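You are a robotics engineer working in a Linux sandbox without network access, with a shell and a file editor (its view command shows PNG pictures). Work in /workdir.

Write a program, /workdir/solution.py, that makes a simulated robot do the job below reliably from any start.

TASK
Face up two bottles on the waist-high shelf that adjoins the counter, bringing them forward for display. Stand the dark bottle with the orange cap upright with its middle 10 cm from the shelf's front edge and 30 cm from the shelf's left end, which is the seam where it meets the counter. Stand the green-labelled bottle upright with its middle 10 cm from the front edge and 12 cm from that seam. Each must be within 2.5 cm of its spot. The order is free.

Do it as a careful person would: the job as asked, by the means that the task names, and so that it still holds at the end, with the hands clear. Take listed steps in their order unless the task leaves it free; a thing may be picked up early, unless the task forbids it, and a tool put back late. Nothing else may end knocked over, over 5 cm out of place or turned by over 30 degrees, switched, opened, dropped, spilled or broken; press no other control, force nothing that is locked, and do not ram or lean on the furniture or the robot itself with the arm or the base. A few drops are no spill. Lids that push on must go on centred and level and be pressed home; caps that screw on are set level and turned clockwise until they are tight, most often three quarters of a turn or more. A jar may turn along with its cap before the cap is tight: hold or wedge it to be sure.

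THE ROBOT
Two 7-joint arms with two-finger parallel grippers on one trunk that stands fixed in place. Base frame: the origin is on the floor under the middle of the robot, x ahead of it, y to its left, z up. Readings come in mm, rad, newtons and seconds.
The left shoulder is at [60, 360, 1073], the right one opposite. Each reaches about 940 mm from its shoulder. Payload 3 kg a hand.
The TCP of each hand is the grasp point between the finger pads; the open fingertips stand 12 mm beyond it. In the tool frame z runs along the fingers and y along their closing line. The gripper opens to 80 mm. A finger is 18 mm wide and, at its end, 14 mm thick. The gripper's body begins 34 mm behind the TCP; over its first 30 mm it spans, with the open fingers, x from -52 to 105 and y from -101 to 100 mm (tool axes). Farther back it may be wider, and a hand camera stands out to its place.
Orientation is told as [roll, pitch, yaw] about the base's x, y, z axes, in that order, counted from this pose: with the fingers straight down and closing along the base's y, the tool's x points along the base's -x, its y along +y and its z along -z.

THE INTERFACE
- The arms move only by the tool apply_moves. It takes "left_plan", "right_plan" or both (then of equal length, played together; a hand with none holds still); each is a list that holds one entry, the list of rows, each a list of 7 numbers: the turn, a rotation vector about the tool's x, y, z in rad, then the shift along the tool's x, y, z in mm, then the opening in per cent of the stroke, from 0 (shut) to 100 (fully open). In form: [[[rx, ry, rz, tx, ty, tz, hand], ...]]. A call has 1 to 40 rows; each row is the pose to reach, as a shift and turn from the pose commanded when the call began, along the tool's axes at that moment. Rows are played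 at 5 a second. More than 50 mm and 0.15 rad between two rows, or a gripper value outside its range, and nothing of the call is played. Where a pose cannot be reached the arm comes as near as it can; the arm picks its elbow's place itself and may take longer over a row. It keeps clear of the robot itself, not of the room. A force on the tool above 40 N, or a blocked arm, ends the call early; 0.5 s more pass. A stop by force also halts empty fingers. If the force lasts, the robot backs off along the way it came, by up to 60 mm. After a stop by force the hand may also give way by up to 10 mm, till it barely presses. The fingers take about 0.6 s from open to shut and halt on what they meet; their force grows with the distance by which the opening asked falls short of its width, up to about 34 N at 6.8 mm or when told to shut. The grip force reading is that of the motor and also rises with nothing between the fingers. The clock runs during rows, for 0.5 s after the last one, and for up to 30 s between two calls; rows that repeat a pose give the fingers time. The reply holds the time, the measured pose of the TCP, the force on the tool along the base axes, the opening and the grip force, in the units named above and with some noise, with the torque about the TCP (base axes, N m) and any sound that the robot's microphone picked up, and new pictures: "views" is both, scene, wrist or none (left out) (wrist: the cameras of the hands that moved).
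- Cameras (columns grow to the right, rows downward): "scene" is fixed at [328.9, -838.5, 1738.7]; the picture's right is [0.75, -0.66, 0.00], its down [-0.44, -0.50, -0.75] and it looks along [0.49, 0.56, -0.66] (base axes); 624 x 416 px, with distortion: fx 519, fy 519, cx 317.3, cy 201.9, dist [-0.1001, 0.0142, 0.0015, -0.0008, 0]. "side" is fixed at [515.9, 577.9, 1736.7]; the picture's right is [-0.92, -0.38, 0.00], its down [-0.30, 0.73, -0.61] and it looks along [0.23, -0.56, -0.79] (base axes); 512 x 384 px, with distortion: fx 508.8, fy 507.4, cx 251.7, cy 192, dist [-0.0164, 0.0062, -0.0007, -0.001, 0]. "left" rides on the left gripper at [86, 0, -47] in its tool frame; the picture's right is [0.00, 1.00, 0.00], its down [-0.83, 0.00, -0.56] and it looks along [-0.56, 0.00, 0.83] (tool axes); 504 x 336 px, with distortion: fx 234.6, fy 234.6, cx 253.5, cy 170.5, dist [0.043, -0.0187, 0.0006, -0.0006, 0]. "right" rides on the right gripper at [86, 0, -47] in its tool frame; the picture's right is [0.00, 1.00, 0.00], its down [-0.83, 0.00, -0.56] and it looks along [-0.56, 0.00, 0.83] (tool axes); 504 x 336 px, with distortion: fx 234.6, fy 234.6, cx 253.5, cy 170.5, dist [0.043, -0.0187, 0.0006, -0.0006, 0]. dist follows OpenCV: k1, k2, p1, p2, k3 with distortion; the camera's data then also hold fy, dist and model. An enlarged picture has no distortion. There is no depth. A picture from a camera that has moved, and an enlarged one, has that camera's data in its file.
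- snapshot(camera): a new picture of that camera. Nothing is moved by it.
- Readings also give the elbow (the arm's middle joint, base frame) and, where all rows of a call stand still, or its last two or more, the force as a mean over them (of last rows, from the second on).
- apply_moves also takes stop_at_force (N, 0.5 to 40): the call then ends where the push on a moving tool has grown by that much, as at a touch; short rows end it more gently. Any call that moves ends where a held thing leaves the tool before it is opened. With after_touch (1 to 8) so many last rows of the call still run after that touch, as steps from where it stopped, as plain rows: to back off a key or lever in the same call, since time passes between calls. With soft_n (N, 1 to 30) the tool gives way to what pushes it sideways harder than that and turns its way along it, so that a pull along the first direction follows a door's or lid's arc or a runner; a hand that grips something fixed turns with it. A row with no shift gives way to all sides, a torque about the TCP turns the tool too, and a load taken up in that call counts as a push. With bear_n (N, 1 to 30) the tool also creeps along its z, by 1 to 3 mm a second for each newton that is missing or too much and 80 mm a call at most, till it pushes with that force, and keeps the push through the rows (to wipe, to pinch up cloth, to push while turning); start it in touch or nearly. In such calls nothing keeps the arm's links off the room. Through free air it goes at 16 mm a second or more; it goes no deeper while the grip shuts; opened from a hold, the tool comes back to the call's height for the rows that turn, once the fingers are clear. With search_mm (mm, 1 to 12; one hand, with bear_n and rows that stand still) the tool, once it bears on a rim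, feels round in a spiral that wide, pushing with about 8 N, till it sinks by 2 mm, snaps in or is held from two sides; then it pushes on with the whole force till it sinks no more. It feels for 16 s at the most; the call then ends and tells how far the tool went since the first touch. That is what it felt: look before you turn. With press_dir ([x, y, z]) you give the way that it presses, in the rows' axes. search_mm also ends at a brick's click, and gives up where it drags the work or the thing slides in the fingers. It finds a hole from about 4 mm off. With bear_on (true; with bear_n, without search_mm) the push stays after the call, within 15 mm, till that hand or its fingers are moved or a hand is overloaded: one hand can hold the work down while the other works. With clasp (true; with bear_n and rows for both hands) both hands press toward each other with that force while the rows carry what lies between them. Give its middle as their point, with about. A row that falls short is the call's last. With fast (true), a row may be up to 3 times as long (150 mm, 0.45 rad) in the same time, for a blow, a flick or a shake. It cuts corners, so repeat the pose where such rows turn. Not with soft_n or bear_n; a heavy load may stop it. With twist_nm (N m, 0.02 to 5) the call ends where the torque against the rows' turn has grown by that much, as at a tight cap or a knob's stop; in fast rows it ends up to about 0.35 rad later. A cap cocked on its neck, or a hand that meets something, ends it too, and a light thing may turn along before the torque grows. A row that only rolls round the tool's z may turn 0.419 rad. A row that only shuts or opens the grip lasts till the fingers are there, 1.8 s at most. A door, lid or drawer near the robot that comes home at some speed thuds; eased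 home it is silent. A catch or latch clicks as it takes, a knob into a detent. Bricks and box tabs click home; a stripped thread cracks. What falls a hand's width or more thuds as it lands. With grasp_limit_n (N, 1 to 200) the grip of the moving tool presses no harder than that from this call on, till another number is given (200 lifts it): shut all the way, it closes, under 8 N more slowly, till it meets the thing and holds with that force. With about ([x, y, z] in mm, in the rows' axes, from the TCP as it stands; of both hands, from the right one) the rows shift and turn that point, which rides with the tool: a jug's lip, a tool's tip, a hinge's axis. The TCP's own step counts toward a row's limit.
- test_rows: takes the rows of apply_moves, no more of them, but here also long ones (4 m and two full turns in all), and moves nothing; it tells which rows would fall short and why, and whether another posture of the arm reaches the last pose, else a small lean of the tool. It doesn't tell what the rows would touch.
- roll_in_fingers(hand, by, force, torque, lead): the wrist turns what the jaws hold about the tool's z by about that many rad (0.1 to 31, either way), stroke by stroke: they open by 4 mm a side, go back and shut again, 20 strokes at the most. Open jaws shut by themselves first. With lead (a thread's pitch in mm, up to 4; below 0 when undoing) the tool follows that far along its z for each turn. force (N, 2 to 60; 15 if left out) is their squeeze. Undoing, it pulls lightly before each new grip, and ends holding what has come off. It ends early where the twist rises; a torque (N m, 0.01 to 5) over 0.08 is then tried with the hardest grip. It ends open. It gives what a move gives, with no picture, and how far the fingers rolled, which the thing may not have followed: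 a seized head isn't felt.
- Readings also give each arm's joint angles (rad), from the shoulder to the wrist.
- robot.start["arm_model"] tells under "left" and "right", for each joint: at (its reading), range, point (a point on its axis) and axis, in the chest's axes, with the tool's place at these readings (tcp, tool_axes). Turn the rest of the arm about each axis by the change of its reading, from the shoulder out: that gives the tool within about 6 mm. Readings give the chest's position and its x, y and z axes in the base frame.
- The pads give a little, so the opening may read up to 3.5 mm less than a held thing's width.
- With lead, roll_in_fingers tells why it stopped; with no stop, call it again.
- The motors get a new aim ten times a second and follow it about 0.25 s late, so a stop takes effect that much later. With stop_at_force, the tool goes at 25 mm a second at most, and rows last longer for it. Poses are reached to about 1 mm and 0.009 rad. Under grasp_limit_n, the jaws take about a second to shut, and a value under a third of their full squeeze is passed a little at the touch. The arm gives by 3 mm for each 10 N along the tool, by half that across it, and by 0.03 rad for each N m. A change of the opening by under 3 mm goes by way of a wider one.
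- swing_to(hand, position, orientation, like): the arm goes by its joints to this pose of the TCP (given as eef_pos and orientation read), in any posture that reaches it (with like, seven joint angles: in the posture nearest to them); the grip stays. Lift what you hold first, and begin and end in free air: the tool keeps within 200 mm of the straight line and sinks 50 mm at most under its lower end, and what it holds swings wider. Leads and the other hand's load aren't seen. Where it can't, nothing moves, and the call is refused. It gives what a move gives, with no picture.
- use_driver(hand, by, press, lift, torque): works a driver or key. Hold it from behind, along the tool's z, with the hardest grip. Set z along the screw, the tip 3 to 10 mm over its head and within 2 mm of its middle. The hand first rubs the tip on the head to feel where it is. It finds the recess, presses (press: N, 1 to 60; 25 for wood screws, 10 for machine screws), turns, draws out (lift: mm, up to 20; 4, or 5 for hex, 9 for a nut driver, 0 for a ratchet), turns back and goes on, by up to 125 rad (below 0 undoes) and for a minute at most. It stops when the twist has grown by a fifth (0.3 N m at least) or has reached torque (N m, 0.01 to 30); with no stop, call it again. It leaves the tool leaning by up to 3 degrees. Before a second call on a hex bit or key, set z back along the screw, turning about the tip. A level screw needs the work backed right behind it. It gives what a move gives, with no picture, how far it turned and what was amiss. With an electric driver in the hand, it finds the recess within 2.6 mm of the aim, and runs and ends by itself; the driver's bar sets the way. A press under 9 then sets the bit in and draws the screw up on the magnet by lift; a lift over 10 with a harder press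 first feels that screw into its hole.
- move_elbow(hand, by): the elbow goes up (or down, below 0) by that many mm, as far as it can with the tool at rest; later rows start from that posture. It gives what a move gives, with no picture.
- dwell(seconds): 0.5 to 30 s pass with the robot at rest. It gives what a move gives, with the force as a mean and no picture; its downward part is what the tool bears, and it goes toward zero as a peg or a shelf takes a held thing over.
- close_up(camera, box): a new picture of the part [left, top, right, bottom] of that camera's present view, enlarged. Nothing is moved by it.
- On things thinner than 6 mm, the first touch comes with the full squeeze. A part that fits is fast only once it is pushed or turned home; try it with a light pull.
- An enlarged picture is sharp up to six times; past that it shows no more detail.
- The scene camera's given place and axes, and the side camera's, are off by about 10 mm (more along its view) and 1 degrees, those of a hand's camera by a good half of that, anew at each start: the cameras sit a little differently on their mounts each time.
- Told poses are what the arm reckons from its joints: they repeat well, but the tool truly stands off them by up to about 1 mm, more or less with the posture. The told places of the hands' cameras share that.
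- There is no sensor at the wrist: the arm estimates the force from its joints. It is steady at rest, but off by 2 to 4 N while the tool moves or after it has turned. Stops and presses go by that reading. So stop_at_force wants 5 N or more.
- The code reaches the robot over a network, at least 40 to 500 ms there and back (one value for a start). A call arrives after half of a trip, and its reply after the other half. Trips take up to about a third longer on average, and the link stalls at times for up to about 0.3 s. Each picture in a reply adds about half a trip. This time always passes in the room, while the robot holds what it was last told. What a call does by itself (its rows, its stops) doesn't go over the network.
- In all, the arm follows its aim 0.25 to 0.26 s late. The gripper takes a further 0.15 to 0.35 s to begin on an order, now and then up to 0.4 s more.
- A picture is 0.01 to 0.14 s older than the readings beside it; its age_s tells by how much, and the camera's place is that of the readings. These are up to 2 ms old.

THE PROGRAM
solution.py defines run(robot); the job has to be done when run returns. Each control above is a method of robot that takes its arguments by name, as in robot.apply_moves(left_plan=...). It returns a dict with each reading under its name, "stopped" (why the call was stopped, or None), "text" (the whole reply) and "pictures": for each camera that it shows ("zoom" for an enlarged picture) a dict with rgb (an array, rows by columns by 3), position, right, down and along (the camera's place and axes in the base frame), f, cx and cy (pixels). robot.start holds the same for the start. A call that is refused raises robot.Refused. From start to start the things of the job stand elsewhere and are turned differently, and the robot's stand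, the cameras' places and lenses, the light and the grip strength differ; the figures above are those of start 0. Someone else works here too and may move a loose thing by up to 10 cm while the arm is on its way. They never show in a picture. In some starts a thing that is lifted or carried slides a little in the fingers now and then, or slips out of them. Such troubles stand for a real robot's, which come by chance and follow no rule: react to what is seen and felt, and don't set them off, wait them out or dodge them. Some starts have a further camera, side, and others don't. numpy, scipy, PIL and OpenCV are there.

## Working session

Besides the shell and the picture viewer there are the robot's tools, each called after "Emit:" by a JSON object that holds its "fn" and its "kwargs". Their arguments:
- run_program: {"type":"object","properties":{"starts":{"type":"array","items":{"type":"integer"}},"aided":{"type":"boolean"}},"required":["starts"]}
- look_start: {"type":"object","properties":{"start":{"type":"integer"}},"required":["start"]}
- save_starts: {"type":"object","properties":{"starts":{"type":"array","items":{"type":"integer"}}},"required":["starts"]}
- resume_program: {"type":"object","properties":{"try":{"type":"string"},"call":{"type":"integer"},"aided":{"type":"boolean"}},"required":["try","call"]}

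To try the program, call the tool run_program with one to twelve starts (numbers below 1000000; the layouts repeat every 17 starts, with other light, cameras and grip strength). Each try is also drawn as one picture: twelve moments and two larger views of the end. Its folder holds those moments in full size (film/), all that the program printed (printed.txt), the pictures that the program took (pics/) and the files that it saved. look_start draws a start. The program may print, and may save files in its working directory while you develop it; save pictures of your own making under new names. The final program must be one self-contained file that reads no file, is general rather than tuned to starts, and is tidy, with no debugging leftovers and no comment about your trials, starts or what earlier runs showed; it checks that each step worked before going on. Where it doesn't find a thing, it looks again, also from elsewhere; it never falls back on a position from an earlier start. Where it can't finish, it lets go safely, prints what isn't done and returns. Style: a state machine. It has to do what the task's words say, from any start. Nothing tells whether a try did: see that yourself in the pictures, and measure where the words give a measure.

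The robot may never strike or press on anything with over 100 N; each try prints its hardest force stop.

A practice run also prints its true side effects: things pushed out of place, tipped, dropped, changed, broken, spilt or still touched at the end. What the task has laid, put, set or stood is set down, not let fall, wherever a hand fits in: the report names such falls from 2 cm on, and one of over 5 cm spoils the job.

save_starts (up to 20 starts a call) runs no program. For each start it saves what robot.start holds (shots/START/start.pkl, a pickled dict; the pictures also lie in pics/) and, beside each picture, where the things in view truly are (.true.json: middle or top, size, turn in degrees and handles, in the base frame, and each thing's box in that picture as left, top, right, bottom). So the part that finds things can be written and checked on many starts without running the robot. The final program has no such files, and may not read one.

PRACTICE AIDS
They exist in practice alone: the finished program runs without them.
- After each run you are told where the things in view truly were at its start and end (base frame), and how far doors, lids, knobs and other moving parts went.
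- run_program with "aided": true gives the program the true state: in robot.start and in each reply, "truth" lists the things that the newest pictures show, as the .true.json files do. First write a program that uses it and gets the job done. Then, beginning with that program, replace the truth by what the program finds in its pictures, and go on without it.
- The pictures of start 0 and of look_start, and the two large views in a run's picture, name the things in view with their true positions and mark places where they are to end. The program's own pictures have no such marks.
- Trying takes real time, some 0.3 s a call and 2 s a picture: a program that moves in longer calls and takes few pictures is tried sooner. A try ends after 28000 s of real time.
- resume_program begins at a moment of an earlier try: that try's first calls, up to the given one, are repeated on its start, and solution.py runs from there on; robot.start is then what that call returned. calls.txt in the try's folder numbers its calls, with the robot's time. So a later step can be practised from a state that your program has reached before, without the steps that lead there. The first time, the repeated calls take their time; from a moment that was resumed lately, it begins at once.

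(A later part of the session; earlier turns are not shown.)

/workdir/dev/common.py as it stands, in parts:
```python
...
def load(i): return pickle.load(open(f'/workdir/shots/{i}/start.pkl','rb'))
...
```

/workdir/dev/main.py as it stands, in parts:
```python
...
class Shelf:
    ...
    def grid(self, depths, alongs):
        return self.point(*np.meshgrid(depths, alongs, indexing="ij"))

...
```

Emit:
{"fn": "run_program", "kwargs": {"starts": [41004,41005,41006,41007,41008,41009,41010,41011,41012,41013,41014,41015]}}

```text
start 41004: the program ran to its end; ended at 84 s after 61 calls; force stops 0; side effects: none; picture: runs/012_start41004/film.png
truly, at the start (base frame, mm): lutein bottle middle [928.0, 60.0, 979.0], turned -178.0 degrees; left bay main shelf top [810.0, -232.0, 930.0], turned -90.0 degrees; spirulina bottle middle [924.0, 185.0, 974.0], turned -75.0 degrees; bottle cap middle [495.0, 320.0, 1016.0], turned -90.0 degrees; bottle cap middle [600.0, 360.0, 1008.0], turned -110.0 degrees; calcium bottle middle [495.0, 320.0, 976.0], turned -90.0 degrees; vitamin bottle middle [600.0, 360.0, 971.0], turned -110.0 degrees; bottle cap middle [510.0, 470.0, 1036.0], turned -80.0 degrees; collagen bottle middle [510.0, 470.0, 987.0], turned -80.0 degrees; price card middle [696.0, 121.0, 930.0], turned -88.0 degrees; price card middle [691.0, -78.0, 930.0], turned -86.0 degrees; price card middle [692.0, 510.0, 930.0], turned -92.0 degrees; price card middle [697.0, -268.0, 930.0], turned -88.0 degrees; bottle cap middle [918.0, 320.0, 1032.0], turned -77.0 degrees; bottle cap middle [918.0, 380.0, 1032.0], turned -84.0 degrees; iron bottle middle [918.0, 320.0, 985.0], turned -77.0 degrees
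truly, at the end (base frame, mm): lutein bottle middle [759.0, -65.0, 979.0], turned -177.0 degrees; left bay main shelf top [810.0, -232.0, 930.0], turned -90.0 degrees; spirulina bottle middle [762.0, 115.0, 974.0], turned -75.0 degrees; bottle cap middle [510.0, 470.0, 1036.0], turned -80.0 degrees; bottle cap middle [495.0, 320.0, 1016.0], turned -90.0 degrees; calcium bottle middle [495.0, 320.0, 976.0], turned -90.0 degrees; bottle cap middle [600.0, 360.0, 1008.0], turned -110.0 degrees; collagen bottle middle [510.0, 470.0, 987.0], turned -80.0 degrees; bottle cap middle [485.0, 580.0, 1017.0], turned -70.0 degrees; vitamin bottle middle [600.0, 360.0, 971.0], turned -110.0 degrees; fish oil bottle middle [485.0, 580.0, 975.0], turned -70.0 degrees; bottle cap middle [590.0, 610.0, 1032.0], turned -50.0 degrees; iron bottle middle [590.0, 610.0, 985.0], turned -50.0 degrees; price card middle [696.0, -508.0, 930.0], turned -92.0 degrees; price card middle [692.0, 510.0, 930.0], turned -92.0 degrees; price card middle [697.0, -268.0, 930.0], turned -88.0 degrees

start 41005: the program ran to its end; ended at 104 s after 64 calls; force stops 0; side effects: none; picture: runs/012_start41005/film.png
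truly, at the start (base frame, mm): lutein bottle middle [911.0, -108.0, 979.0], turned 169.0 degrees; left bay main shelf top [810.0, -332.0, 930.0], turned -90.0 degrees; spirulina bottle middle [924.0, 85.0, 974.0], turned -75.0 degrees; bottle cap middle [600.0, 260.0, 1008.0], turned -110.0 degrees; bottle cap middle [495.0, 220.0, 1016.0], turned -90.0 degrees; vitamin bottle middle [600.0, 260.0, 971.0], turned -110.0 degrees; bottle cap middle [510.0, 370.0, 1036.0], turned -80.0 degrees; calcium bottle middle [495.0, 220.0, 976.0], turned -90.0 degrees; price card middle [691.0, -178.0, 930.0], turned -86.0 degrees; price card middle [697.0, -368.0, 930.0], turned -88.0 degrees; bottle cap middle [918.0, 220.0, 1032.0], turned -77.0 degrees; price card middle [696.0, 21.0, 930.0], turned -88.0 degrees; collagen bottle middle [510.0, 370.0, 987.0], turned -80.0 degrees; bottle cap middle [918.0, 280.0, 1032.0], turned -84.0 degrees; bottle cap middle [924.0, 85.0, 1013.0], turned -75.0 degrees; iron bottle middle [918.0, 220.0, 985.0], turned -77.0 degrees
truly, at the end (base frame, mm): lutein bottle middle [761.0, -165.0, 979.0], turned 169.0 degrees; left bay main shelf top [810.0, -332.0, 930.0], turned -90.0 degrees; spirulina bottle middle [762.0, 15.0, 974.0], turned -75.0 degrees; bottle cap middle [510.0, 370.0, 1036.0], turned -80.0 degrees; collagen bottle middle [510.0, 370.0, 987.0], turned -80.0 degrees; bottle cap middle [495.0, 220.0, 1016.0], turned -90.0 degrees; fish oil bottle middle [485.0, 480.0, 975.0], turned -70.0 degrees; calcium bottle middle [495.0, 220.0, 976.0], turned -90.0 degrees; price card middle [692.0, 410.0, 930.0], turned -92.0 degrees; price card middle [697.0, -368.0, 930.0], turned -88.0 degrees; price card middle [696.0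, -608.0, 930.0], turned -92.0 degrees; price card middle [691.0, -178.0, 930.0], turned -86.0 degrees; bottle cap middle [823.0, -572.0, 1032.0], turned -95.0 degrees; bottle cap middle [761.0, -165.0, 1024.0], turned 169.0 degrees

start 41006: the program ran to its end; ended at 103 s after 66 calls; force stops 0; side effects: none; picture: runs/012_start41006/film.png
truly, at the start (base frame, mm): lutein bottle middle [913.0, -99.0, 979.0], turned 116.0 degrees; left bay main shelf top [810.0, -332.0, 930.0], turned -90.0 degrees; spirulina bottle middle [924.0, 85.0, 974.0], turned -75.0 degrees; bottle cap middle [600.0, 260.0, 1008.0], turned -110.0 degrees; bottle cap middle [495.0, 220.0, 1016.0], turned -90.0 degrees; bottle cap middle [510.0, 370.0, 1036.0], turned -80.0 degrees; vitamin bottle middle [600.0, 260.0, 971.0], turned -110.0 degrees; calcium bottle middle [495.0, 220.0, 976.0], turned -90.0 degrees; collagen bottle middle [510.0, 370.0, 987.0], turned -80.0 degrees; bottle cap middle [590.0, 510.0, 1032.0], turned -50.0 degrees; bottle cap middle [485.0, 480.0, 1017.0], turned -70.0 degrees; price card middle [692.0, 410.0, 930.0], turned -92.0 degrees; price card middle [690.0, -178.0, 930.0], turned -86.0 degrees; iron bottle middle [590.0, 510.0, 985.0], turned -50.0 degrees; bottle cap middle [918.0, 220.0, 1032.0], turned -77.0 degrees; bottle cap middle [918.0, 280.0, 1032.0], turned -84.0 degrees
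truly, at the end (base frame, mm): lutein bottle middle [759.0, -167.0, 979.0], turned 116.0 degrees; left bay main shelf top [810.0, -332.0, 930.0], turned -90.0 degrees; spirulina bottle middle [761.0, 12.0, 974.0], turned -75.0 degrees; bottle cap middle [510.0, 370.0, 1036.0], turned -80.0 degrees; bottle cap middle [485.0, 480.0, 1017.0], turned -70.0 degrees; collagen bottle middle [510.0, 370.0, 987.0], turned -80.0 degrees; bottle cap middle [495.0, 220.0, 1016.0], turned -90.0 degrees; fish oil bottle middle [485.0, 480.0, 975.0], turned -70.0 degrees; bottle cap middle [590.0, 510.0, 1032.0], turned -50.0 degrees; bottle cap middle [600.0, 260.0, 1008.0], turned -110.0 degrees; calcium bottle middle [495.0, 220.0, 976.0], turned -90.0 degrees; iron bottle middle [590.0, 510.0, 985.0], turned -50.0 degrees; vitamin bottle middle [600.0, 260.0, 971.0], turned -110.0 degrees; price card middle [692.0, 410.0, 930.0], turned -92.0 degrees; price card middle [697.0, -368.0, 930.0], turned -89.0 degrees; bottle cap middle [490.0, 720.0, 1009.0], turned -60.0 degrees

start 41007: the program ran to its end; ended at 110 s after 61 calls; force stops 0; side effects: none; picture: runs/012_start41007/film.png
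truly, at the start (base frame, mm): lutein bottle middle [923.0, 70.0, 979.0], turned 1.0 degrees; left bay main shelf top [810.0, -182.0, 930.0], turned -90.0 degrees; spirulina bottle middle [924.0, 235.0, 974.0], turned -75.0 degrees; bottle cap middle [495.0, 370.0, 1016.0], turned -90.0 degrees; bottle cap middle [600.0, 410.0, 1008.0], turned -110.0 degrees; bottle cap middle [510.0, 520.0, 1036.0], turned -80.0 degrees; vitamin bottle middle [600.0, 410.0, 971.0], turned -110.0 degrees; calcium bottle middle [495.0, 370.0, 976.0], turned -90.0 degrees; collagen bottle middle [510.0, 520.0, 987.0], turned -80.0 degrees; price card middle [697.0, -218.0, 930.0], turned -89.0 degrees; bottle cap middle [485.0, 630.0, 1017.0], turned -70.0 degrees; bottle cap middle [590.0, 660.0, 1032.0], turned -50.0 degrees; price card middle [690.0, -28.0, 930.0], turned -86.0 degrees; price card middle [692.0, 560.0, 930.0], turned -92.0 degrees; price card middle [696.0, 171.0, 930.0], turned -88.0 degrees; fish oil bottle middle [485.0, 630.0, 975.0], turned -70.0 degrees
truly, at the end (base frame, mm): lutein bottle middle [764.0, -13.0, 979.0], turned 2.0 degrees; left bay main shelf top [810.0, -182.0, 930.0], turned -90.0 degrees; spirulina bottle middle [764.0, 166.0, 974.0], turned -75.0 degrees; bottle cap middle [495.0, 370.0, 1016.0], turned -90.0 degrees; bottle cap middle [510.0, 520.0, 1036.0], turned -80.0 degrees; calcium bottle middle [495.0, 370.0, 976.0], turned -90.0 degrees; bottle cap middle [600.0, 410.0, 1008.0], turned -110.0 degrees; collagen bottle middle [510.0, 520.0, 987.0], turned -80.0 degrees; vitamin bottle middle [600.0, 410.0, 971.0], turned -110.0 degrees; price card middle [696.0, -458.0, 930.0], turned -92.0 degrees; bottle cap middle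 [822.0, -422.0, 1032.0], turned -95.0 degrees; price card middle [697.0, -218.0, 930.0], turned -89.0 degrees; price card middle [696.0, 171.0, 930.0], turned -88.0 degrees; bottle cap middle [764.0, 166.0, 1013.0], turned -75.0 degrees; iron bottle middle [822.0, -422.0, 985.0], turned -95.0 degrees

start 41008: the program ran to its end; ended at 110 s after 80 calls; force stops 0; side effects: none; picture: runs/012_start41008/film.png
truly, at the start (base frame, mm): lutein bottle middle [922.0, 86.0, 979.0], turned -90.0 degrees; left bay main shelf top [810.0, -182.0, 930.0], turned -90.0 degrees; spirulina bottle middle [924.0, 235.0, 974.0], turned -75.0 degrees; bottle cap middle [600.0, 410.0, 1008.0], turned -110.0 degrees; bottle cap middle [495.0, 370.0, 1016.0], turned -90.0 degrees; vitamin bottle middle [600.0, 410.0, 971.0], turned -110.0 degrees; calcium bottle middle [495.0, 370.0, 976.0], turned -90.0 degrees; price card middle [696.0, 171.0, 930.0], turned -88.0 degrees; price card middle [690.0, -28.0, 930.0], turned -86.0 degrees; collagen bottle middle [510.0, 520.0, 987.0], turned -80.0 degrees; price card middle [697.0, -218.0, 930.0], turned -89.0 degrees; bottle cap middle [918.0, 370.0, 1032.0], turned -77.0 degrees; bottle cap middle [924.0, 235.0, 1013.0], turned -75.0 degrees; bottle cap middle [918.0, 430.0, 1032.0], turned -84.0 degrees; price card middle [692.0, 560.0, 930.0], turned -92.0 degrees; iron bottle middle [918.0, 370.0, 985.0], turned -77.0 degrees
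truly, at the end (base frame, mm): lutein bottle middle [759.0, -16.0, 979.0], turned -90.0 degrees; left bay main shelf top [810.0, -182.0, 930.0], turned -90.0 degrees; spirulina bottle middle [761.0, 164.0, 974.0], turned -71.0 degrees; bottle cap middle [510.0, 520.0, 1036.0], turned -80.0 degrees; calcium bottle middle [495.0, 370.0, 976.0], turned -90.0 degrees; bottle cap middle [600.0, 410.0, 1008.0], turned -110.0 degrees; collagen bottle middle [510.0, 520.0, 987.0], turned -80.0 degrees; vitamin bottle middle [600.0, 410.0, 971.0], turned -110.0 degrees; bottle cap middle [485.0, 630.0, 1017.0], turned -70.0 degrees; fish oil bottle middle [485.0, 630.0, 975.0], turned -70.0 degrees; bottle cap middle [590.0, 660.0, 1032.0], turned -50.0 degrees; price card middle [696.0, -458.0, 930.0], turned -92.0 degrees; iron bottle middle [590.0, 660.0, 985.0], turned -50.0 degrees; price card middle [692.0, 560.0, 930.0], turned -92.0 degrees; bottle cap middle [822.0, -422.0, 1032.0], turned -95.0 degrees; price card middle [697.0, -218.0, 930.0], turned -89.0 degrees

start 41009: the program ran to its end; ended at 97 s after 61 calls; force stops 0; side effects: none; picture: runs/012_start41009/film.png
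truly, at the start (base frame, mm): lutein bottle middle [923.0, 19.0, 979.0], turned 84.0 degrees; left bay main shelf top [810.0, -282.0, 930.0], turned -90.0 degrees; spirulina bottle middle [924.0, 135.0, 974.0], turned -75.0 degrees; bottle cap middle [495.0, 270.0, 1016.0], turned -90.0 degrees; bottle cap middle [600.0, 310.0, 1008.0], turned -110.0 degrees; calcium bottle middle [495.0, 270.0, 976.0], turned -90.0 degrees; bottle cap middle [510.0, 420.0, 1036.0], turned -80.0 degrees; vitamin bottle middle [600.0, 310.0, 971.0], turned -110.0 degrees; price card middle [697.0, -318.0, 930.0], turned -89.0 degrees; price card middle [690.0, -128.0, 930.0], turned -86.0 degrees; collagen bottle middle [510.0, 420.0, 987.0], turned -80.0 degrees; price card middle [696.0, 71.0, 930.0], turned -88.0 degrees; bottle cap middle [931.0, -295.0, 1008.0], turned -82.0 degrees; bottle cap middle [485.0, 530.0, 1017.0], turned -70.0 degrees; bottle cap middle [822.0, -522.0, 1032.0], turned -95.0 degrees; bottle cap middle [931.0, -343.0, 1008.0], turned -90.0 degrees
truly, at the end (base frame, mm): lutein bottle middle [758.0, -116.0, 979.0], turned 84.0 degrees; left bay main shelf top [810.0, -282.0, 930.0], turned -90.0 degrees; spirulina bottle middle [761.0, 65.0, 974.0], turned -75.0 degrees; bottle cap middle [510.0, 420.0, 1036.0], turned -80.0 degrees; bottle cap middle [495.0, 270.0, 1016.0], turned -90.0 degrees; collagen bottle middle [510.0, 420.0, 987.0], turned -80.0 degrees; bottle cap middle [485.0, 530.0, 1017.0], turned -70.0 degrees; bottle cap middle [600.0, 310.0, 1008.0], turned -110.0 degrees; calcium bottle middle [495.0, 270.0, 976.0], turned -90.0 degrees; fish oil bottle middle [485.0, 530.0, 975.0], turned -70.0 degrees; bottle cap middle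 [590.0, 560.0, 1032.0], turned -50.0 degrees; vitamin bottle middle [600.0, 310.0, 971.0], turned -110.0 degrees; iron bottle middle [590.0, 560.0, 985.0], turned -50.0 degrees; price card middle [692.0, 460.0, 930.0], turned -92.0 degrees; price card middle [697.0, -318.0, 930.0], turned -89.0 degrees; price card middle [696.0, -558.0, 930.0], turned -92.0 degrees

start 41010: the program ran to its end; ended at 117 s after 84 calls; force stops 0; side effects: none; picture: runs/012_start41010/film.png
truly, at the start (base frame, mm): lutein bottle middle [924.0, -26.0, 979.0], turned 6.0 degrees; left bay main shelf top [810.0, -282.0, 930.0], turned -90.0 degrees; spirulina bottle middle [924.0, 135.0, 974.0], turned -75.0 degrees; bottle cap middle [495.0, 270.0, 1016.0], turned -90.0 degrees; bottle cap middle [600.0, 310.0, 1008.0], turned -110.0 degrees; calcium bottle middle [495.0, 270.0, 976.0], turned -90.0 degrees; bottle cap middle [510.0, 420.0, 1036.0], turned -80.0 degrees; vitamin bottle middle [600.0, 310.0, 971.0], turned -110.0 degrees; collagen bottle middle [510.0, 420.0, 987.0], turned -80.0 degrees; price card middle [691.0, -128.0, 930.0], turned -86.0 degrees; price card middle [697.0, -318.0, 930.0], turned -88.0 degrees; bottle cap middle [485.0, 530.0, 1017.0], turned -70.0 degrees; price card middle [696.0, 71.0, 930.0], turned -88.0 degrees; bottle cap middle [590.0, 560.0, 1032.0], turned -50.0 degrees; fish oil bottle middle [485.0, 530.0, 975.0], turned -70.0 degrees; price card middle [692.0, 460.0, 930.0], turned -92.0 degrees
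truly, at the end (base frame, mm): lutein bottle middle [758.0, -115.0, 979.0], turned 5.0 degrees; left bay main shelf top [810.0, -282.0, 930.0], turned -90.0 degrees; spirulina bottle middle [761.0, 65.0, 974.0], turned -66.0 degrees; bottle cap middle [510.0, 420.0, 1036.0], turned -80.0 degrees; bottle cap middle [495.0, 270.0, 1016.0], turned -90.0 degrees; collagen bottle middle [510.0, 420.0, 987.0], turned -80.0 degrees; bottle cap middle [485.0, 530.0, 1017.0], turned -70.0 degrees; bottle cap middle [600.0, 310.0, 1008.0], turned -110.0 degrees; calcium bottle middle [495.0, 270.0, 976.0], turned -90.0 degrees; fish oil bottle middle [485.0, 530.0, 975.0], turned -70.0 degrees; bottle cap middle [590.0, 560.0, 1032.0], turned -50.0 degrees; vitamin bottle middle [600.0, 310.0, 971.0], turned -110.0 degrees; iron bottle middle [590.0, 560.0, 985.0], turned -50.0 degrees; price card middle [692.0, 460.0, 930.0], turned -92.0 degrees; price card middle [697.0, -318.0, 930.0], turned -88.0 degrees; price card middle [696.0, -558.0, 930.0], turned -92.0 degrees

start 41011: the program ran to its end; ended at 107 s after 63 calls; force stops 0; side effects: none; picture: runs/012_start41011/film.png
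truly, at the start (base frame, mm): lutein bottle middle [909.0, 46.0, 979.0], turned 108.0 degrees; left bay main shelf top [810.0, -232.0, 930.0], turned -90.0 degrees; spirulina bottle middle [924.0, 185.0, 974.0], turned -75.0 degrees; bottle cap middle [495.0, 320.0, 1016.0], turned -90.0 degrees; bottle cap middle [600.0, 360.0, 1008.0], turned -110.0 degrees; calcium bottle middle [495.0, 320.0, 976.0], turned -90.0 degrees; vitamin bottle middle [600.0, 360.0, 971.0], turned -110.0 degrees; bottle cap middle [510.0, 470.0, 1036.0], turned -80.0 degrees; collagen bottle middle [510.0, 470.0, 987.0], turned -80.0 degrees; price card middle [696.0, 121.0, 930.0], turned -88.0 degrees; price card middle [697.0, -268.0, 930.0], turned -88.0 degrees; price card middle [691.0, -78.0, 930.0], turned -86.0 degrees; bottle cap middle [485.0, 580.0, 1017.0], turned -70.0 degrees; price card middle [692.0, 510.0, 930.0], turned -92.0 degrees; bottle cap middle [823.0, -472.0, 1032.0], turned -95.0 degrees; fish oil bottle middle [485.0, 580.0, 975.0], turned -70.0 degrees
truly, at the end (base frame, mm): lutein bottle middle [761.0, -66.0, 979.0], turned 108.0 degrees; left bay main shelf top [810.0, -232.0, 930.0], turned -90.0 degrees; spirulina bottle middle [761.0, 114.0, 974.0], turned -74.0 degrees; bottle cap middle [510.0, 470.0, 1036.0], turned -80.0 degrees; bottle cap middle [495.0, 320.0, 1016.0], turned -90.0 degrees; calcium bottle middle [495.0, 320.0, 976.0], turned -90.0 degrees; bottle cap middle [600.0, 360.0, 1008.0], turned -110.0 degrees; collagen bottle middle [510.0, 470.0, 987.0], turned -80.0 degrees; bottle cap middle [485.0, 580.0, 1017.0], turned -70.0 degrees; vitamin bottle middle [600.0, 360.0, 971.0], turned -110.0 degrees; fish oil bottle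 middle [485.0, 580.0, 975.0], turned -70.0 degrees; bottle cap middle [590.0, 610.0, 1032.0], turned -50.0 degrees; iron bottle middle [590.0, 610.0, 985.0], turned -50.0 degrees; price card middle [696.0, -508.0, 930.0], turned -92.0 degrees; price card middle [692.0, 510.0, 930.0], turned -92.0 degrees; price card middle [697.0, -268.0, 930.0], turned -88.0 degrees

start 41012: the program ran to its end; ended at 103 s after 64 calls; force stops 0; side effects: none; picture: runs/012_start41012/film.png
truly, at the start (base frame, mm): lutein bottle middle [910.0, -51.0, 979.0], turned -110.0 degrees; left bay main shelf top [810.0, -232.0, 930.0], turned -90.0 degrees; spirulina bottle middle [924.0, 185.0, 974.0], turned -75.0 degrees; bottle cap middle [495.0, 320.0, 1016.0], turned -90.0 degrees; bottle cap middle [600.0, 360.0, 1008.0], turned -110.0 degrees; calcium bottle middle [495.0, 320.0, 976.0], turned -90.0 degrees; price card middle [690.0, -78.0, 930.0], turned -86.0 degrees; price card middle [697.0, -268.0, 930.0], turned -89.0 degrees; vitamin bottle middle [600.0, 360.0, 971.0], turned -110.0 degrees; bottle cap middle [510.0, 470.0, 1036.0], turned -80.0 degrees; price card middle [696.0, 121.0, 930.0], turned -88.0 degrees; collagen bottle middle [510.0, 470.0, 987.0], turned -80.0 degrees; price card middle [696.0, -508.0, 930.0], turned -92.0 degrees; bottle cap middle [910.0, -51.0, 1024.0], turned -110.0 degrees
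truly, at the end (base frame, mm): lutein bottle middle [755.0, -65.0, 979.0], turned -110.0 degrees; left bay main shelf top [810.0, -232.0, 930.0], turned -90.0 degrees; spirulina bottle middle [761.0, 116.0, 974.0], turned -75.0 degrees; bottle cap middle [510.0, 470.0, 1036.0], turned -80.0 degrees; bottle cap middle [495.0, 320.0, 1016.0], turned -90.0 degrees; calcium bottle middle [495.0, 320.0, 976.0], turned -90.0 degrees; bottle cap middle [600.0, 360.0, 1008.0], turned -110.0 degrees; collagen bottle middle [510.0, 470.0, 987.0], turned -80.0 degrees; vitamin bottle middle [600.0, 360.0, 971.0], turned -110.0 degrees; price card middle [696.0, -508.0, 930.0], turned -92.0 degrees; price card middle [692.0, 510.0, 930.0], turned -92.0 degrees; price card middle [697.0, -268.0, 930.0], turned -89.0 degrees; bottle cap middle [822.0, -472.0, 1032.0], turned -95.0 degrees; iron bottle middle [822.0, -472.0, 985.0], turned -95.0 degrees; price card middle [696.0, 121.0, 930.0], turned -88.0 degrees

start 41013: the program ran to its end; ended at 153 s after 101 calls; force stops 0; side effects: none; picture: runs/012_start41013/film.png
truly, at the start (base frame, mm): lutein bottle middle [912.0, 7.0, 979.0], turned -129.0 degrees; left bay main shelf top [810.0, -282.0, 930.0], turned -90.0 degrees; spirulina bottle middle [924.0, 135.0, 974.0], turned -75.0 degrees; bottle cap middle [495.0, 270.0, 1016.0], turned -90.0 degrees; bottle cap middle [600.0, 310.0, 1008.0], turned -110.0 degrees; calcium bottle middle [495.0, 270.0, 976.0], turned -90.0 degrees; vitamin bottle middle [600.0, 310.0, 971.0], turned -110.0 degrees; bottle cap middle [510.0, 420.0, 1036.0], turned -80.0 degrees; collagen bottle middle [510.0, 420.0, 987.0], turned -80.0 degrees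; price card middle [691.0, -128.0, 930.0], turned -86.0 degrees; price card middle [696.0, 71.0, 930.0], turned -88.0 degrees; price card middle [697.0, -318.0, 930.0], turned -88.0 degrees; fish oil bottle middle [485.0, 530.0, 975.0], turned -70.0 degrees; price card middle [692.0, 460.0, 930.0], turned -92.0 degrees; bottle cap middle [918.0, 270.0, 1032.0], turned -77.0 degrees; iron bottle middle [590.0, 560.0, 985.0], turned -50.0 degrees
truly, at the end (base frame, mm): lutein bottle middle [761.0, -117.0, 979.0], turned -128.0 degrees; left bay main shelf top [810.0, -282.0, 930.0], turned -90.0 degrees; spirulina bottle middle [762.0, 67.0, 974.0], turned -75.0 degrees; bottle cap middle [510.0, 420.0, 1036.0], turned -80.0 degrees; bottle cap middle [495.0, 270.0, 1016.0], turned -90.0 degrees; collagen bottle middle [510.0, 420.0, 987.0], turned -80.0 degrees; bottle cap middle [485.0, 530.0, 1017.0], turned -70.0 degrees; bottle cap middle [600.0, 310.0, 1008.0], turned -110.0 degrees; calcium bottle middle [495.0, 270.0, 976.0], turned -90.0 degrees; fish oil bottle middle [485.0, 530.0, 975.0], turned -70.0 degrees; bottle cap middle [590.0, 560.0, 1032.0], turned -50.0 degrees; vitamin bottle middle [600.0, 310.0, 971.0], turned -110.0 degrees; iron bottle middle [590.0, 560.0, 985.0], turned -50.0 degrees; price card middle [692.0, 460.0, 930.0], turned -92.0 degrees; price card middle [697.0, -318.0, 930.0], turned -88.0 degrees; price card middle [696.0, -558.0, 930.0], turned -92.0 degrees

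start 41014: the program ran to its end; ended at 159 s after 85 calls; force stops 0; side effects: none; picture: runs/012_start41014/film.png
truly, at the start (base frame, mm): lutein bottle middle [922.0, -37.0, 979.0], turned 85.0 degrees; left bay main shelf top [810.0, -282.0, 930.0], turned -90.0 degrees; spirulina bottle middle [924.0, 135.0, 974.0], turned -75.0 degrees; bottle cap middle [495.0, 270.0, 1016.0], turned -90.0 degrees; bottle cap middle [600.0, 310.0, 1008.0], turned -110.0 degrees; calcium bottle middle [495.0, 270.0, 976.0], turned -90.0 degrees; price card middle [691.0, -128.0, 930.0], turned -86.0 degrees; bottle cap middle [510.0, 420.0, 1036.0], turned -80.0 degrees; vitamin bottle middle [600.0, 310.0, 971.0], turned -110.0 degrees; price card middle [697.0, -318.0, 930.0], turned -88.0 degrees; collagen bottle middle [510.0, 420.0, 987.0], turned -80.0 degrees; price card middle [696.0, 71.0, 930.0], turned -88.0 degrees; bottle cap middle [485.0, 530.0, 1017.0], turned -70.0 degrees; bottle cap middle [590.0, 560.0, 1032.0], turned -50.0 degrees; fish oil bottle middle [485.0, 530.0, 975.0], turned -70.0 degrees; bottle cap middle [922.0, -37.0, 1024.0], turned 85.0 degrees
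truly, at the end (base frame, mm): lutein bottle middle [759.0, -113.0, 979.0], turned 90.0 degrees; left bay main shelf top [810.0, -282.0, 930.0], turned -90.0 degrees; spirulina bottle middle [760.0, 67.0, 974.0], turned -75.0 degrees; bottle cap middle [495.0, 270.0, 1016.0], turned -90.0 degrees; collagen bottle middle [510.0, 420.0, 987.0], turned -80.0 degrees; bottle cap middle [600.0, 310.0, 1008.0], turned -110.0 degrees; calcium bottle middle [495.0, 270.0, 976.0], turned -90.0 degrees; fish oil bottle middle [485.0, 530.0, 975.0], turned -70.0 degrees; bottle cap middle [590.0, 560.0, 1032.0], turned -50.0 degrees; vitamin bottle middle [600.0, 310.0, 971.0], turned -110.0 degrees; iron bottle middle [590.0, 560.0, 985.0], turned -50.0 degrees; price card middle [692.0, 460.0, 930.0], turned -92.0 degrees; price card middle [697.0, -318.0, 930.0], turned -88.0 degrees; price card middle [696.0, -558.0, 930.0], turned -92.0 degrees; bottle cap middle [823.0, -522.0, 1032.0], turned -95.0 degrees; bottle cap middle [490.0, 770.0, 1009.0], turned -60.0 degrees

start 41015: the program ran to its end; ended at 94 s after 66 calls; force stops 0; side effects: none; picture: runs/012_start41015/film.png
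truly, at the start (base frame, mm): lutein bottle middle [925.0, -68.0, 979.0], turned 126.0 degrees; left bay main shelf top [810.0, -282.0, 930.0], turned -90.0 degrees; spirulina bottle middle [924.0, 135.0, 974.0], turned -75.0 degrees; bottle cap middle [495.0, 270.0, 1016.0], turned -90.0 degrees; bottle cap middle [600.0, 310.0, 1008.0], turned -110.0 degrees; calcium bottle middle [495.0, 270.0, 976.0], turned -90.0 degrees; vitamin bottle middle [600.0, 310.0, 971.0], turned -110.0 degrees; bottle cap middle [510.0, 420.0, 1036.0], turned -80.0 degrees; collagen bottle middle [510.0, 420.0, 987.0], turned -80.0 degrees; price card middle [696.0, 71.0, 930.0], turned -88.0 degrees; price card middle [690.0, -128.0, 930.0], turned -86.0 degrees; bottle cap middle [485.0, 530.0, 1017.0], turned -70.0 degrees; price card middle [697.0, -318.0, 930.0], turned -89.0 degrees; bottle cap middle [590.0, 560.0, 1032.0], turned -50.0 degrees; price card middle [692.0, 460.0, 930.0], turned -92.0 degrees; bottle cap middle [918.0, 270.0, 1032.0], turned -77.0 degrees
truly, at the end (base frame, mm): lutein bottle middle [760.0, -114.0, 979.0], turned 126.0 degrees; left bay main shelf top [810.0, -282.0, 930.0], turned -90.0 degrees; spirulina bottle middle [761.0, 66.0, 974.0], turned -75.0 degrees; bottle cap middle [510.0, 420.0, 1036.0], turned -80.0 degrees; bottle cap middle [495.0, 270.0, 1016.0], turned -90.0 degrees; collagen bottle middle [510.0, 420.0, 987.0], turned -80.0 degrees; bottle cap middle [485.0, 530.0, 1017.0], turned -70.0 degrees; bottle cap middle [600.0, 310.0, 1008.0], turned -110.0 degrees; calcium bottle middle [495.0, 270.0, 976.0], turned -90.0 degrees; fish oil bottle middle [485.0, 530.0, 975.0], turned -70.0 degrees; vitamin bottle middle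 [600.0, 310.0, 971.0], turned -110.0 degrees; iron bottle middle [590.0, 560.0, 985.0], turned -50.0 degrees; price card middle [692.0, 460.0, 930.0], turned -92.0 degrees; price card middle [697.0, -318.0, 930.0], turned -89.0 degrees; price card middle [696.0, -558.0, 930.0], turned -92.0 degrees; bottle cap middle [822.0, -522.0, 1032.0], turned -95.0 degrees
```

Emit:
{"fn": "run_program", "kwargs": {"starts": [41016,41017,41018,41019,41020]}}

```text
start 41016: the program ran to its end; ended at 106 s after 61 calls; force stops 0; side effects: none; picture: runs/013_start41016/film.png
truly, at the start (base frame, mm): lutein bottle middle [913.0, 23.0, 979.0], turned -85.0 degrees; left bay main shelf top [810.0, -232.0, 930.0], turned -90.0 degrees; spirulina bottle middle [924.0, 185.0, 974.0], turned -75.0 degrees; bottle cap middle [600.0, 360.0, 1008.0], turned -110.0 degrees; bottle cap middle [495.0, 320.0, 1016.0], turned -90.0 degrees; bottle cap middle [510.0, 470.0, 1036.0], turned -80.0 degrees; vitamin bottle middle [600.0, 360.0, 971.0], turned -110.0 degrees; calcium bottle middle [495.0, 320.0, 976.0], turned -90.0 degrees; collagen bottle middle [510.0, 470.0, 987.0], turned -80.0 degrees; bottle cap middle [485.0, 580.0, 1017.0], turned -70.0 degrees; bottle cap middle [590.0, 610.0, 1032.0], turned -50.0 degrees; price card middle [692.0, 510.0, 930.0], turned -92.0 degrees; fish oil bottle middle [485.0, 580.0, 975.0], turned -70.0 degrees; iron bottle middle [590.0, 610.0, 985.0], turned -50.0 degrees; price card middle [690.0, -78.0, 930.0], turned -86.0 degrees; price card middle [697.0, -268.0, 930.0], turned -89.0 degrees
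truly, at the end (base frame, mm): lutein bottle middle [755.0, -67.0, 979.0], turned -85.0 degrees; left bay main shelf top [810.0, -232.0, 930.0], turned -90.0 degrees; spirulina bottle middle [759.0, 111.0, 974.0], turned -75.0 degrees; calcium bottle middle [495.0, 320.0, 976.0], turned -90.0 degrees; bottle cap middle [485.0, 580.0, 1017.0], turned -70.0 degrees; vitamin bottle middle [600.0, 360.0, 971.0], turned -110.0 degrees; bottle cap middle [590.0, 610.0, 1032.0], turned -50.0 degrees; iron bottle middle [590.0, 610.0, 985.0], turned -50.0 degrees; price card middle [696.0, -508.0, 930.0], turned -92.0 degrees; price card middle [697.0, -268.0, 930.0], turned -89.0 degrees; bottle cap middle [822.0, -472.0, 1032.0], turned -95.0 degrees; iron bottle middle [822.0, -472.0, 985.0], turned -95.0 degrees; price card middle [696.0, 121.0, 930.0], turned -88.0 degrees

start 41017: the program ran to its end; ended at 96 s after 61 calls; force stops 0; side effects: none; picture: runs/013_start41017/film.png
truly, at the start (base frame, mm): lutein bottle middle [978.0, 163.0, 979.0], turned 143.0 degrees; left bay main shelf top [860.0, -132.0, 930.0], turned -90.0 degrees; spirulina bottle middle [974.0, 285.0, 974.0], turned -75.0 degrees; bottle cap middle [545.0, 420.0, 1016.0], turned -90.0 degrees; calcium bottle middle [545.0, 420.0, 976.0], turned -90.0 degrees; bottle cap middle [650.0, 460.0, 1008.0], turned -110.0 degrees; vitamin bottle middle [650.0, 460.0, 971.0], turned -110.0 degrees; bottle cap middle [560.0, 570.0, 1036.0], turned -80.0 degrees; collagen bottle middle [560.0, 570.0, 987.0], turned -80.0 degrees; price card middle [746.0, 221.0, 930.0], turned -88.0 degrees; price card middle [747.0, -168.0, 930.0], turned -89.0 degrees; price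 card middle [741.0, 22.0, 930.0], turned -86.0 degrees; bottle cap middle [535.0, 680.0, 1017.0], turned -70.0 degrees; fish oil bottle middle [535.0, 680.0, 975.0], turned -70.0 degrees; price card middle [742.0, 610.0, 930.0], turned -92.0 degrees; bottle cap middle [640.0, 710.0, 1032.0], turned -50.0 degrees
truly, at the end (base frame, mm): lutein bottle middle [814.0, 37.0, 979.0], turned 143.0 degrees; left bay main shelf top [860.0, -132.0, 930.0], turned -90.0 degrees; spirulina bottle middle [812.0, 216.0, 974.0], turned -75.0 degrees; calcium bottle middle [545.0, 420.0, 976.0], turned -90.0 degrees; vitamin bottle middle [650.0, 460.0, 971.0], turned -110.0 degrees; price card middle [746.0, -408.0, 930.0], turned -92.0 degrees; price card middle [746.0, 221.0, 930.0], turned -88.0 degrees; bottle cap middle [812.0, 216.0, 1013.0], turned -75.0 degrees

start 41018: the program ran to its end; ended at 98 s after 61 calls; force stops 0; side effects: none; picture: runs/013_start41018/film.png
truly, at the start (base frame, mm): lutein bottle middle [920.0, 63.0, 979.0], turned -15.0 degrees; left bay main shelf top [810.0, -182.0, 930.0], turned -90.0 degrees; spirulina bottle middle [924.0, 235.0, 974.0], turned -75.0 degrees; bottle cap middle [495.0, 370.0, 1016.0], turned -90.0 degrees; bottle cap middle [600.0, 410.0, 1008.0], turned -110.0 degrees; calcium bottle middle [495.0, 370.0, 976.0], turned -90.0 degrees; vitamin bottle middle [600.0, 410.0, 971.0], turned -110.0 degrees; bottle cap middle [510.0, 520.0, 1036.0], turned -80.0 degrees; collagen bottle middle [510.0, 520.0, 987.0], turned -80.0 degrees; price card middle [696.0, 171.0, 930.0], turned -88.0 degrees; price card middle [697.0, -218.0, 930.0], turned -89.0 degrees; price card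 middle [690.0, -28.0, 930.0], turned -86.0 degrees; bottle cap middle [485.0, 630.0, 1017.0], turned -70.0 degrees; bottle cap middle [590.0, 660.0, 1032.0], turned -50.0 degrees; fish oil bottle middle [485.0, 630.0, 975.0], turned -70.0 degrees; price card middle [692.0, 560.0, 930.0], turned -92.0 degrees
truly, at the end (base frame, mm): lutein bottle middle [759.0, -15.0, 979.0], turned -15.0 degrees; left bay main shelf top [810.0, -182.0, 930.0], turned -90.0 degrees; spirulina bottle middle [760.0, 165.0, 974.0], turned -75.0 degrees; bottle cap middle [495.0, 370.0, 1016.0], turned -90.0 degrees; bottle cap middle [510.0, 520.0, 1036.0], turned -80.0 degrees; calcium bottle middle [495.0, 370.0, 976.0], turned -90.0 degrees; bottle cap middle [600.0, 410.0, 1008.0], turned -110.0 degrees; collagen bottle middle [510.0, 520.0, 987.0], turned -80.0 degrees; vitamin bottle middle [600.0, 410.0, 971.0], turned -110.0 degrees; bottle cap middle [485.0, 630.0, 1017.0], turned -70.0 degrees; fish oil bottle middle [485.0, 630.0, 975.0], turned -70.0 degrees; bottle cap middle [590.0, 660.0, 1032.0], turned -50.0 degrees; price card middle [696.0, -458.0, 930.0], turned -92.0 degrees; iron bottle middle [590.0, 660.0, 985.0], turned -50.0 degrees; price card middle [692.0, 560.0, 930.0], turned -92.0 degrees; bottle cap middle [822.0, -422.0, 1032.0], turned -95.0 degrees

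start 41019: the program ran to its end; ended at 108 s after 66 calls; force stops 0; side effects: none; picture: runs/013_start41019/film.png
truly, at the start (base frame, mm): lutein bottle middle [919.0, -58.0, 979.0], turned -146.0 degrees; left bay main shelf top [810.0, -282.0, 930.0], turned -90.0 degrees; spirulina bottle middle [924.0, 135.0, 974.0], turned -75.0 degrees; bottle cap middle [495.0, 270.0, 1016.0], turned -90.0 degrees; calcium bottle middle [495.0, 270.0, 976.0], turned -90.0 degrees; bottle cap middle [600.0, 310.0, 1008.0], turned -110.0 degrees; bottle cap middle [510.0, 420.0, 1036.0], turned -80.0 degrees; vitamin bottle middle [600.0, 310.0, 971.0], turned -110.0 degrees; collagen bottle middle [510.0, 420.0, 987.0], turned -80.0 degrees; bottle cap middle [485.0, 530.0, 1017.0], turned -70.0 degrees; fish oil bottle middle [485.0, 530.0, 975.0], turned -70.0 degrees; price card middle [696.0, 71.0, 930.0], turned -88.0 degrees; bottle cap middle [590.0, 560.0, 1032.0], turned -50.0 degrees; price card middle [690.0, -128.0, 930.0], turned -86.0 degrees; price card middle [697.0, -318.0, 930.0], turned -89.0 degrees; iron bottle middle [590.0, 560.0, 985.0], turned -50.0 degrees
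truly, at the end (base frame, mm): lutein bottle middle [761.0, -111.0, 979.0], turned -146.0 degrees; left bay main shelf top [810.0, -282.0, 930.0], turned -90.0 degrees; spirulina bottle middle [761.0, 69.0, 974.0], turned -75.0 degrees; bottle cap middle [495.0, 270.0, 1016.0], turned -90.0 degrees; collagen bottle middle [510.0, 420.0, 987.0], turned -80.0 degrees; bottle cap middle [600.0, 310.0, 1008.0], turned -110.0 degrees; calcium bottle middle [495.0, 270.0, 976.0], turned -90.0 degrees; price card middle [697.0, -318.0, 930.0], turned -89.0 degrees; price card middle [696.0, -558.0, 930.0], turned -92.0 degrees; bottle cap middle [822.0, -522.0, 1032.0], turned -95.0 degrees; iron bottle middle [822.0, -522.0, 985.0], turned -95.0 degrees

start 41020: the program ran to its end; ended at 109 s after 82 calls; force stops 0; side effects: none; picture: runs/013_start41020/film.png
truly, at the start (base frame, mm): lutein bottle middle [918.0, -1.0, 979.0], turned 167.0 degrees; left bay main shelf top [810.0, -282.0, 930.0], turned -90.0 degrees; spirulina bottle middle [924.0, 135.0, 974.0], turned -75.0 degrees; bottle cap middle [495.0, 270.0, 1016.0], turned -90.0 degrees; calcium bottle middle [495.0, 270.0, 976.0], turned -90.0 degrees; bottle cap middle [600.0, 310.0, 1008.0], turned -110.0 degrees; bottle cap middle [510.0, 420.0, 1036.0], turned -80.0 degrees; vitamin bottle middle [600.0, 310.0, 971.0], turned -110.0 degrees; price card middle [697.0, -318.0, 930.0], turned -88.0 degrees; collagen bottle middle [510.0, 420.0, 987.0], turned -80.0 degrees; price card middle [691.0, -128.0, 930.0], turned -86.0 degrees; bottle cap middle [485.0, 530.0, 1017.0], turned -70.0 degrees; fish oil bottle middle [485.0, 530.0, 975.0], turned -70.0 degrees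; price card middle [696.0, 71.0, 930.0], turned -88.0 degrees; bottle cap middle [823.0, -522.0, 1032.0], turned -95.0 degrees; bottle cap middle [590.0, 560.0, 1032.0], turned -50.0 degrees
truly, at the end (base frame, mm): lutein bottle middle [760.0, -115.0, 979.0], turned 169.0 degrees; left bay main shelf top [810.0, -282.0, 930.0], turned -90.0 degrees; spirulina bottle middle [761.0, 65.0, 974.0], turned -75.0 degrees; calcium bottle middle [495.0, 270.0, 976.0], turned -90.0 degrees; price card middle [692.0, 460.0, 930.0], turned -92.0 degrees; price card middle [697.0, -318.0, 930.0], turned -88.0 degrees; price card middle [696.0, -558.0, 930.0], turned -92.0 degrees; bottle cap middle [823.0, -522.0, 1032.0], turned -95.0 degrees; iron bottle middle [823.0, -522.0, 985.0], turned -95.0 degrees
```

```bash
cd /workdir/runs; wc -c 012*/printed.txt; ls 012_start41013 012_start41013/pics | head -40; cut -c1-200 012_start41013/calls.txt | head -70; cat $(ls 012_start41013/pics/*.json | tail -1) | head -40
```

```text
0 012_start41004/printed.txt
0 012_start41005/printed.txt
0 012_start41006/printed.txt
0 012_start41007/printed.txt
0 012_start41008/printed.txt
0 012_start41009/printed.txt
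0 012_start41010/printed.txt
0 012_start41011/printed.txt
0 012_start41012/printed.txt
0 012_start41013/printed.txt
0 012_start41014/printed.txt
0 012_start41015/printed.txt
0 total
012_start41013:
calls.txt
film
film.png
pics
printed.txt
solution.py

012_start41013/pics:
000_left.json
000_left.png
000_right.json
000_right.png
000_scene.json
000_scene.png
000_side.json
000_side.png
005_left.json
005_left.png
007_left.json
007_left.png
009_left.json
009_left.png
012_left.json
012_left.png
014_left.json
014_left.png
017_left.json
017_left.png
019_left.json
019_left.png
023_left.json
023_left.png
025_left.json
025_left.png
028_left.json
028_left.png
034_left.json
034_left.png
038_left.json
1 1.1 s apply_moves
2 3.4 s apply_moves
3 5.6 s apply_moves
4 5.8 s snapshot
5 8.4 s apply_moves
6 8.7 s snapshot
7 10.2 s apply_moves
8 10.4 s snapshot
9 12.2 s apply_moves
10 12.5 s snapshot
11 16.8 s apply_moves
12 17.0 s snapshot
13 19.1 s apply_moves
14 19.4 s snapshot
15 21.4 s apply_moves
16 21.6 s snapshot
17 24.5 s apply_moves
18 26.6 s apply_moves
19 26.8 s snapshot
20 28.6 s apply_moves
21 28.8 s snapshot
22 32.7 s apply_moves
23 33.0 s snapshot
24 35.0 s apply_moves
25 36.5 s apply_moves
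26 38.1 s apply_moves
27 39.6 s apply_moves
28 39.9 s snapshot
29 42.4 s apply_moves
30 43.9 s apply_moves
31 44.1 s snapshot
32 47.5 s apply_moves
33 47.8 s snapshot
34 49.9 s apply_moves
35 50.2 s snapshot
36 52.1 s apply_moves
37 52.3 s snapshot
38 55.0 s apply_moves
39 56.9 s apply_moves
40 57.2 s snapshot
41 58.9 s apply_moves
42 59.1 s snapshot
43 61.2 s apply_moves
44 62.8 s apply_moves
45 64.3 s apply_moves
46 65.9 s apply_moves
47 66.1 s snapshot
48 68.6 s apply_moves
49 70.0 s apply_moves
50 70.2 s snapshot
51 73.3 s apply_moves
52 73.5 s snapshot
53 75.7 s apply_moves
54 75.9 s snapshot
55 77.9 s apply_moves
56 78.2 s snapshot
57 80.8 s apply_moves
58 82.4 s apply_moves
59 82.6 s snapshot
60 84.4 s apply_moves
61 84.6 s snapshot
62 88.4 s apply_moves
63 88.7 s snapshot
64 92.5 s apply_moves
65 92.7 s snapshot
66 96.1 s apply_moves
67 97.4 s apply_moves
68 99.4 s apply_moves
69 101.1 s apply_moves
70 102.7 s apply_moves
{"position": [515.0, 35.7, 1130.6], "right": [-0.0042, 1.0, -0.0007], "down": [0.4644, 0.0025, 0.8856], "along": [0.8856, 0.0034, -0.4644], "f": 234.6, "cx": 253.5, "cy": 170.5, "fy": 234.6, "dist": [0.043, -0.0187, 0.0006, -0.0006, 0], "model": "radial", "age_s": 0.048}
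```

```bash
cd /workdir/dev; cat > held.py <<'EOF'
import glob,json,sys,cv2,numpy as np
sys.path.insert(0,'/workdir/dev')
from common import grid
ims=[]
for d in sorted(glob.glob('/workdir/runs/01[23]_*')):
    calls=[l.split() for l in open(d+'/calls.txt') if l.strip()]
    P=[p for p in sorted(glob.glob(d+'/pics/*.png')) if not p.split('/')[-1].startswith('000')]
    snaps=[];n=0
    for c in calls:
        if c[3]=='snapshot': snaps.append((n,float(c[1])));n=0
        else:n+=1
    assert len(snaps)==len(P),(d,len(snaps),len(P))
    out=[];i=0
    while i<len(P):
        pos=json.load(open(P[i][:-3]+'json'))['position']
        if snaps[i][0]==2 and pos[2]<1010:
            j=i+1
            while snaps[j][0]==1:j+=1
            def ld(k):
                a=np.float32(cv2.imread(P[k]));return np.clip(a/np.median(a.reshape(-1,3),0)*160,0,255).astype(np.uint8)
            g=cv2.cvtColor(ld(i),cv2.COLOR_BGR2GRAY);t=g[90:270,205:300]
            sh=[]
            for k in range(i+1,j):
                _,v,_,loc=cv2.minMaxLoc(cv2.matchTemplate(cv2.cvtColor(ld(k),cv2.COLOR_BGR2GRAY),t,cv2.TM_CCOEFF_NORMED))
                sh.append(int(np.hypot(loc[0]-205,loc[1]-90)))
            out.append((sh,snaps[j][0]))
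            if max(sh,default=99)>3 or snaps[j][0]!=4:
                for k in (i,j-1,j):
                    im=cv2.resize(np.ascontiguousarray(ld(k)[::-1,::-1]),None,fx=.5,fy=.5,interpolation=cv2.INTER_AREA)
                    cv2.putText(im,f"{d[-5:]} {snaps[k][1]}",(3,14),0,0.5,(0,0,255),1);ims.append(im)
            i=j
        i+=1
    print(d[-5:],len(calls),out,repr(open(d+'/printed.txt').read()))
grid(ims,6)
EOF
python3 held.py
python3 - <<'EOF'
import numpy as np
E={41004:(660,240,759,-65,762,115),41005:(660,140,761,-165,762,15),41006:(660,140,759,-167,761,12),41007:(660,290,764,-13,764,166),41008:(660,290,759,-16,761,164),41009:(660,190,758,-116,761,65),41010:(660,190,758,-115,761,65),41011:(660,240,761,-66,761,114),41012:(660,240,755,-65,761,116),41013:(660,190,761,-117,762,67),41014:(660,190,759,-113,760,67),41015:(660,190,760,-114,761,66),41016:(660,240,755,-67,759,111),41017:(710,340,814,37,812,216),41018:(660,290,759,-15,760,165),41019:(660,190,761,-111,761,69),41020:(660,190,760,-115,761,65)}
print({s:(round(float(np.hypot(a-x-100,b-y+300)),1),round(float(np.hypot(c-x-100,d-y+120)),1)) for s,(x,y,a,b,c,d) in E.items()})
EOF
cmp /workdir/solution.py /workdir/dev/main.py && echo clean
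```

```text
41004 61 [([0, 0, 0, 24], 4), ([0, 0, 0, 0], 4)] ''
41005 64 [([0, 0, 0], 4), ([0, 0, 0, 0], 4)] ''
41006 66 [([0, 0, 0, 0], 4), ([0, 0, 0, 0], 4)] ''
41007 61 [([0, 0, 0, 0], 4), ([0, 0, 0, 0], 4)] ''
41008 80 [([0, 0, 0, 0], 4), ([43], 4), ([0, 0, 0, 0], 4)] ''
41009 61 [([0, 0, 0, 0], 4), ([0, 0, 0, 0], 4)] ''
41010 84 [([0, 0, 0, 0], 4), ([0], 5), ([0, 0, 0], 4)] ''
41011 63 [([0, 0, 0, 0], 4), ([0, 0, 0, 0], 4)] ''
41012 64 [([0, 0, 0], 4), ([0, 0, 0, 0], 4)] ''
41013 101 [([0, 51], 4), ([40], 4), ([0, 5, 5], 5), ([0, 0, 0, 0], 5)] ''
41014 85 [([0, 0, 62], 4), ([0, 0], 4), ([0, 0, 0, 0], 4)] ''
41015 66 [([0, 0, 0, 0], 4), ([0, 0, 0, 0], 4)] ''
41016 61 [([0, 0, 0, 0], 4), ([0, 0, 0, 0], 4)] ''
41017 61 [([0, 0, 0, 0], 4), ([0, 0, 0, 0], 4)] ''
41018 61 [([0, 0, 0, 0], 4), ([0, 0, 0, 0], 4)] ''
41019 66 [([0, 0, 0, 0], 4), ([0, 0, 0, 0], 4)] ''
41020 82 [([51], 4), ([0, 0, 0, 0], 4), ([0, 0, 0, 0], 4)] ''
{41004: (5.1, 5.4), 41005: (5.1, 5.4), 41006: (7.1, 8.1), 41007: (5.0, 5.7), 41008: (6.1, 6.1), 41009: (6.3, 5.1), 41010: (5.4, 5.1), 41011: (6.1, 6.1), 41012: (7.1, 4.1), 41013: (7.1, 3.6), 41014: (3.2, 3.0), 41015: (4.0, 4.1), 41016: (8.6, 9.1), 41017: (5.0, 4.5), 41018: (5.1, 5.0), 41019: (1.4, 1.4), 41020: (5.0, 5.1)}
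clean
```

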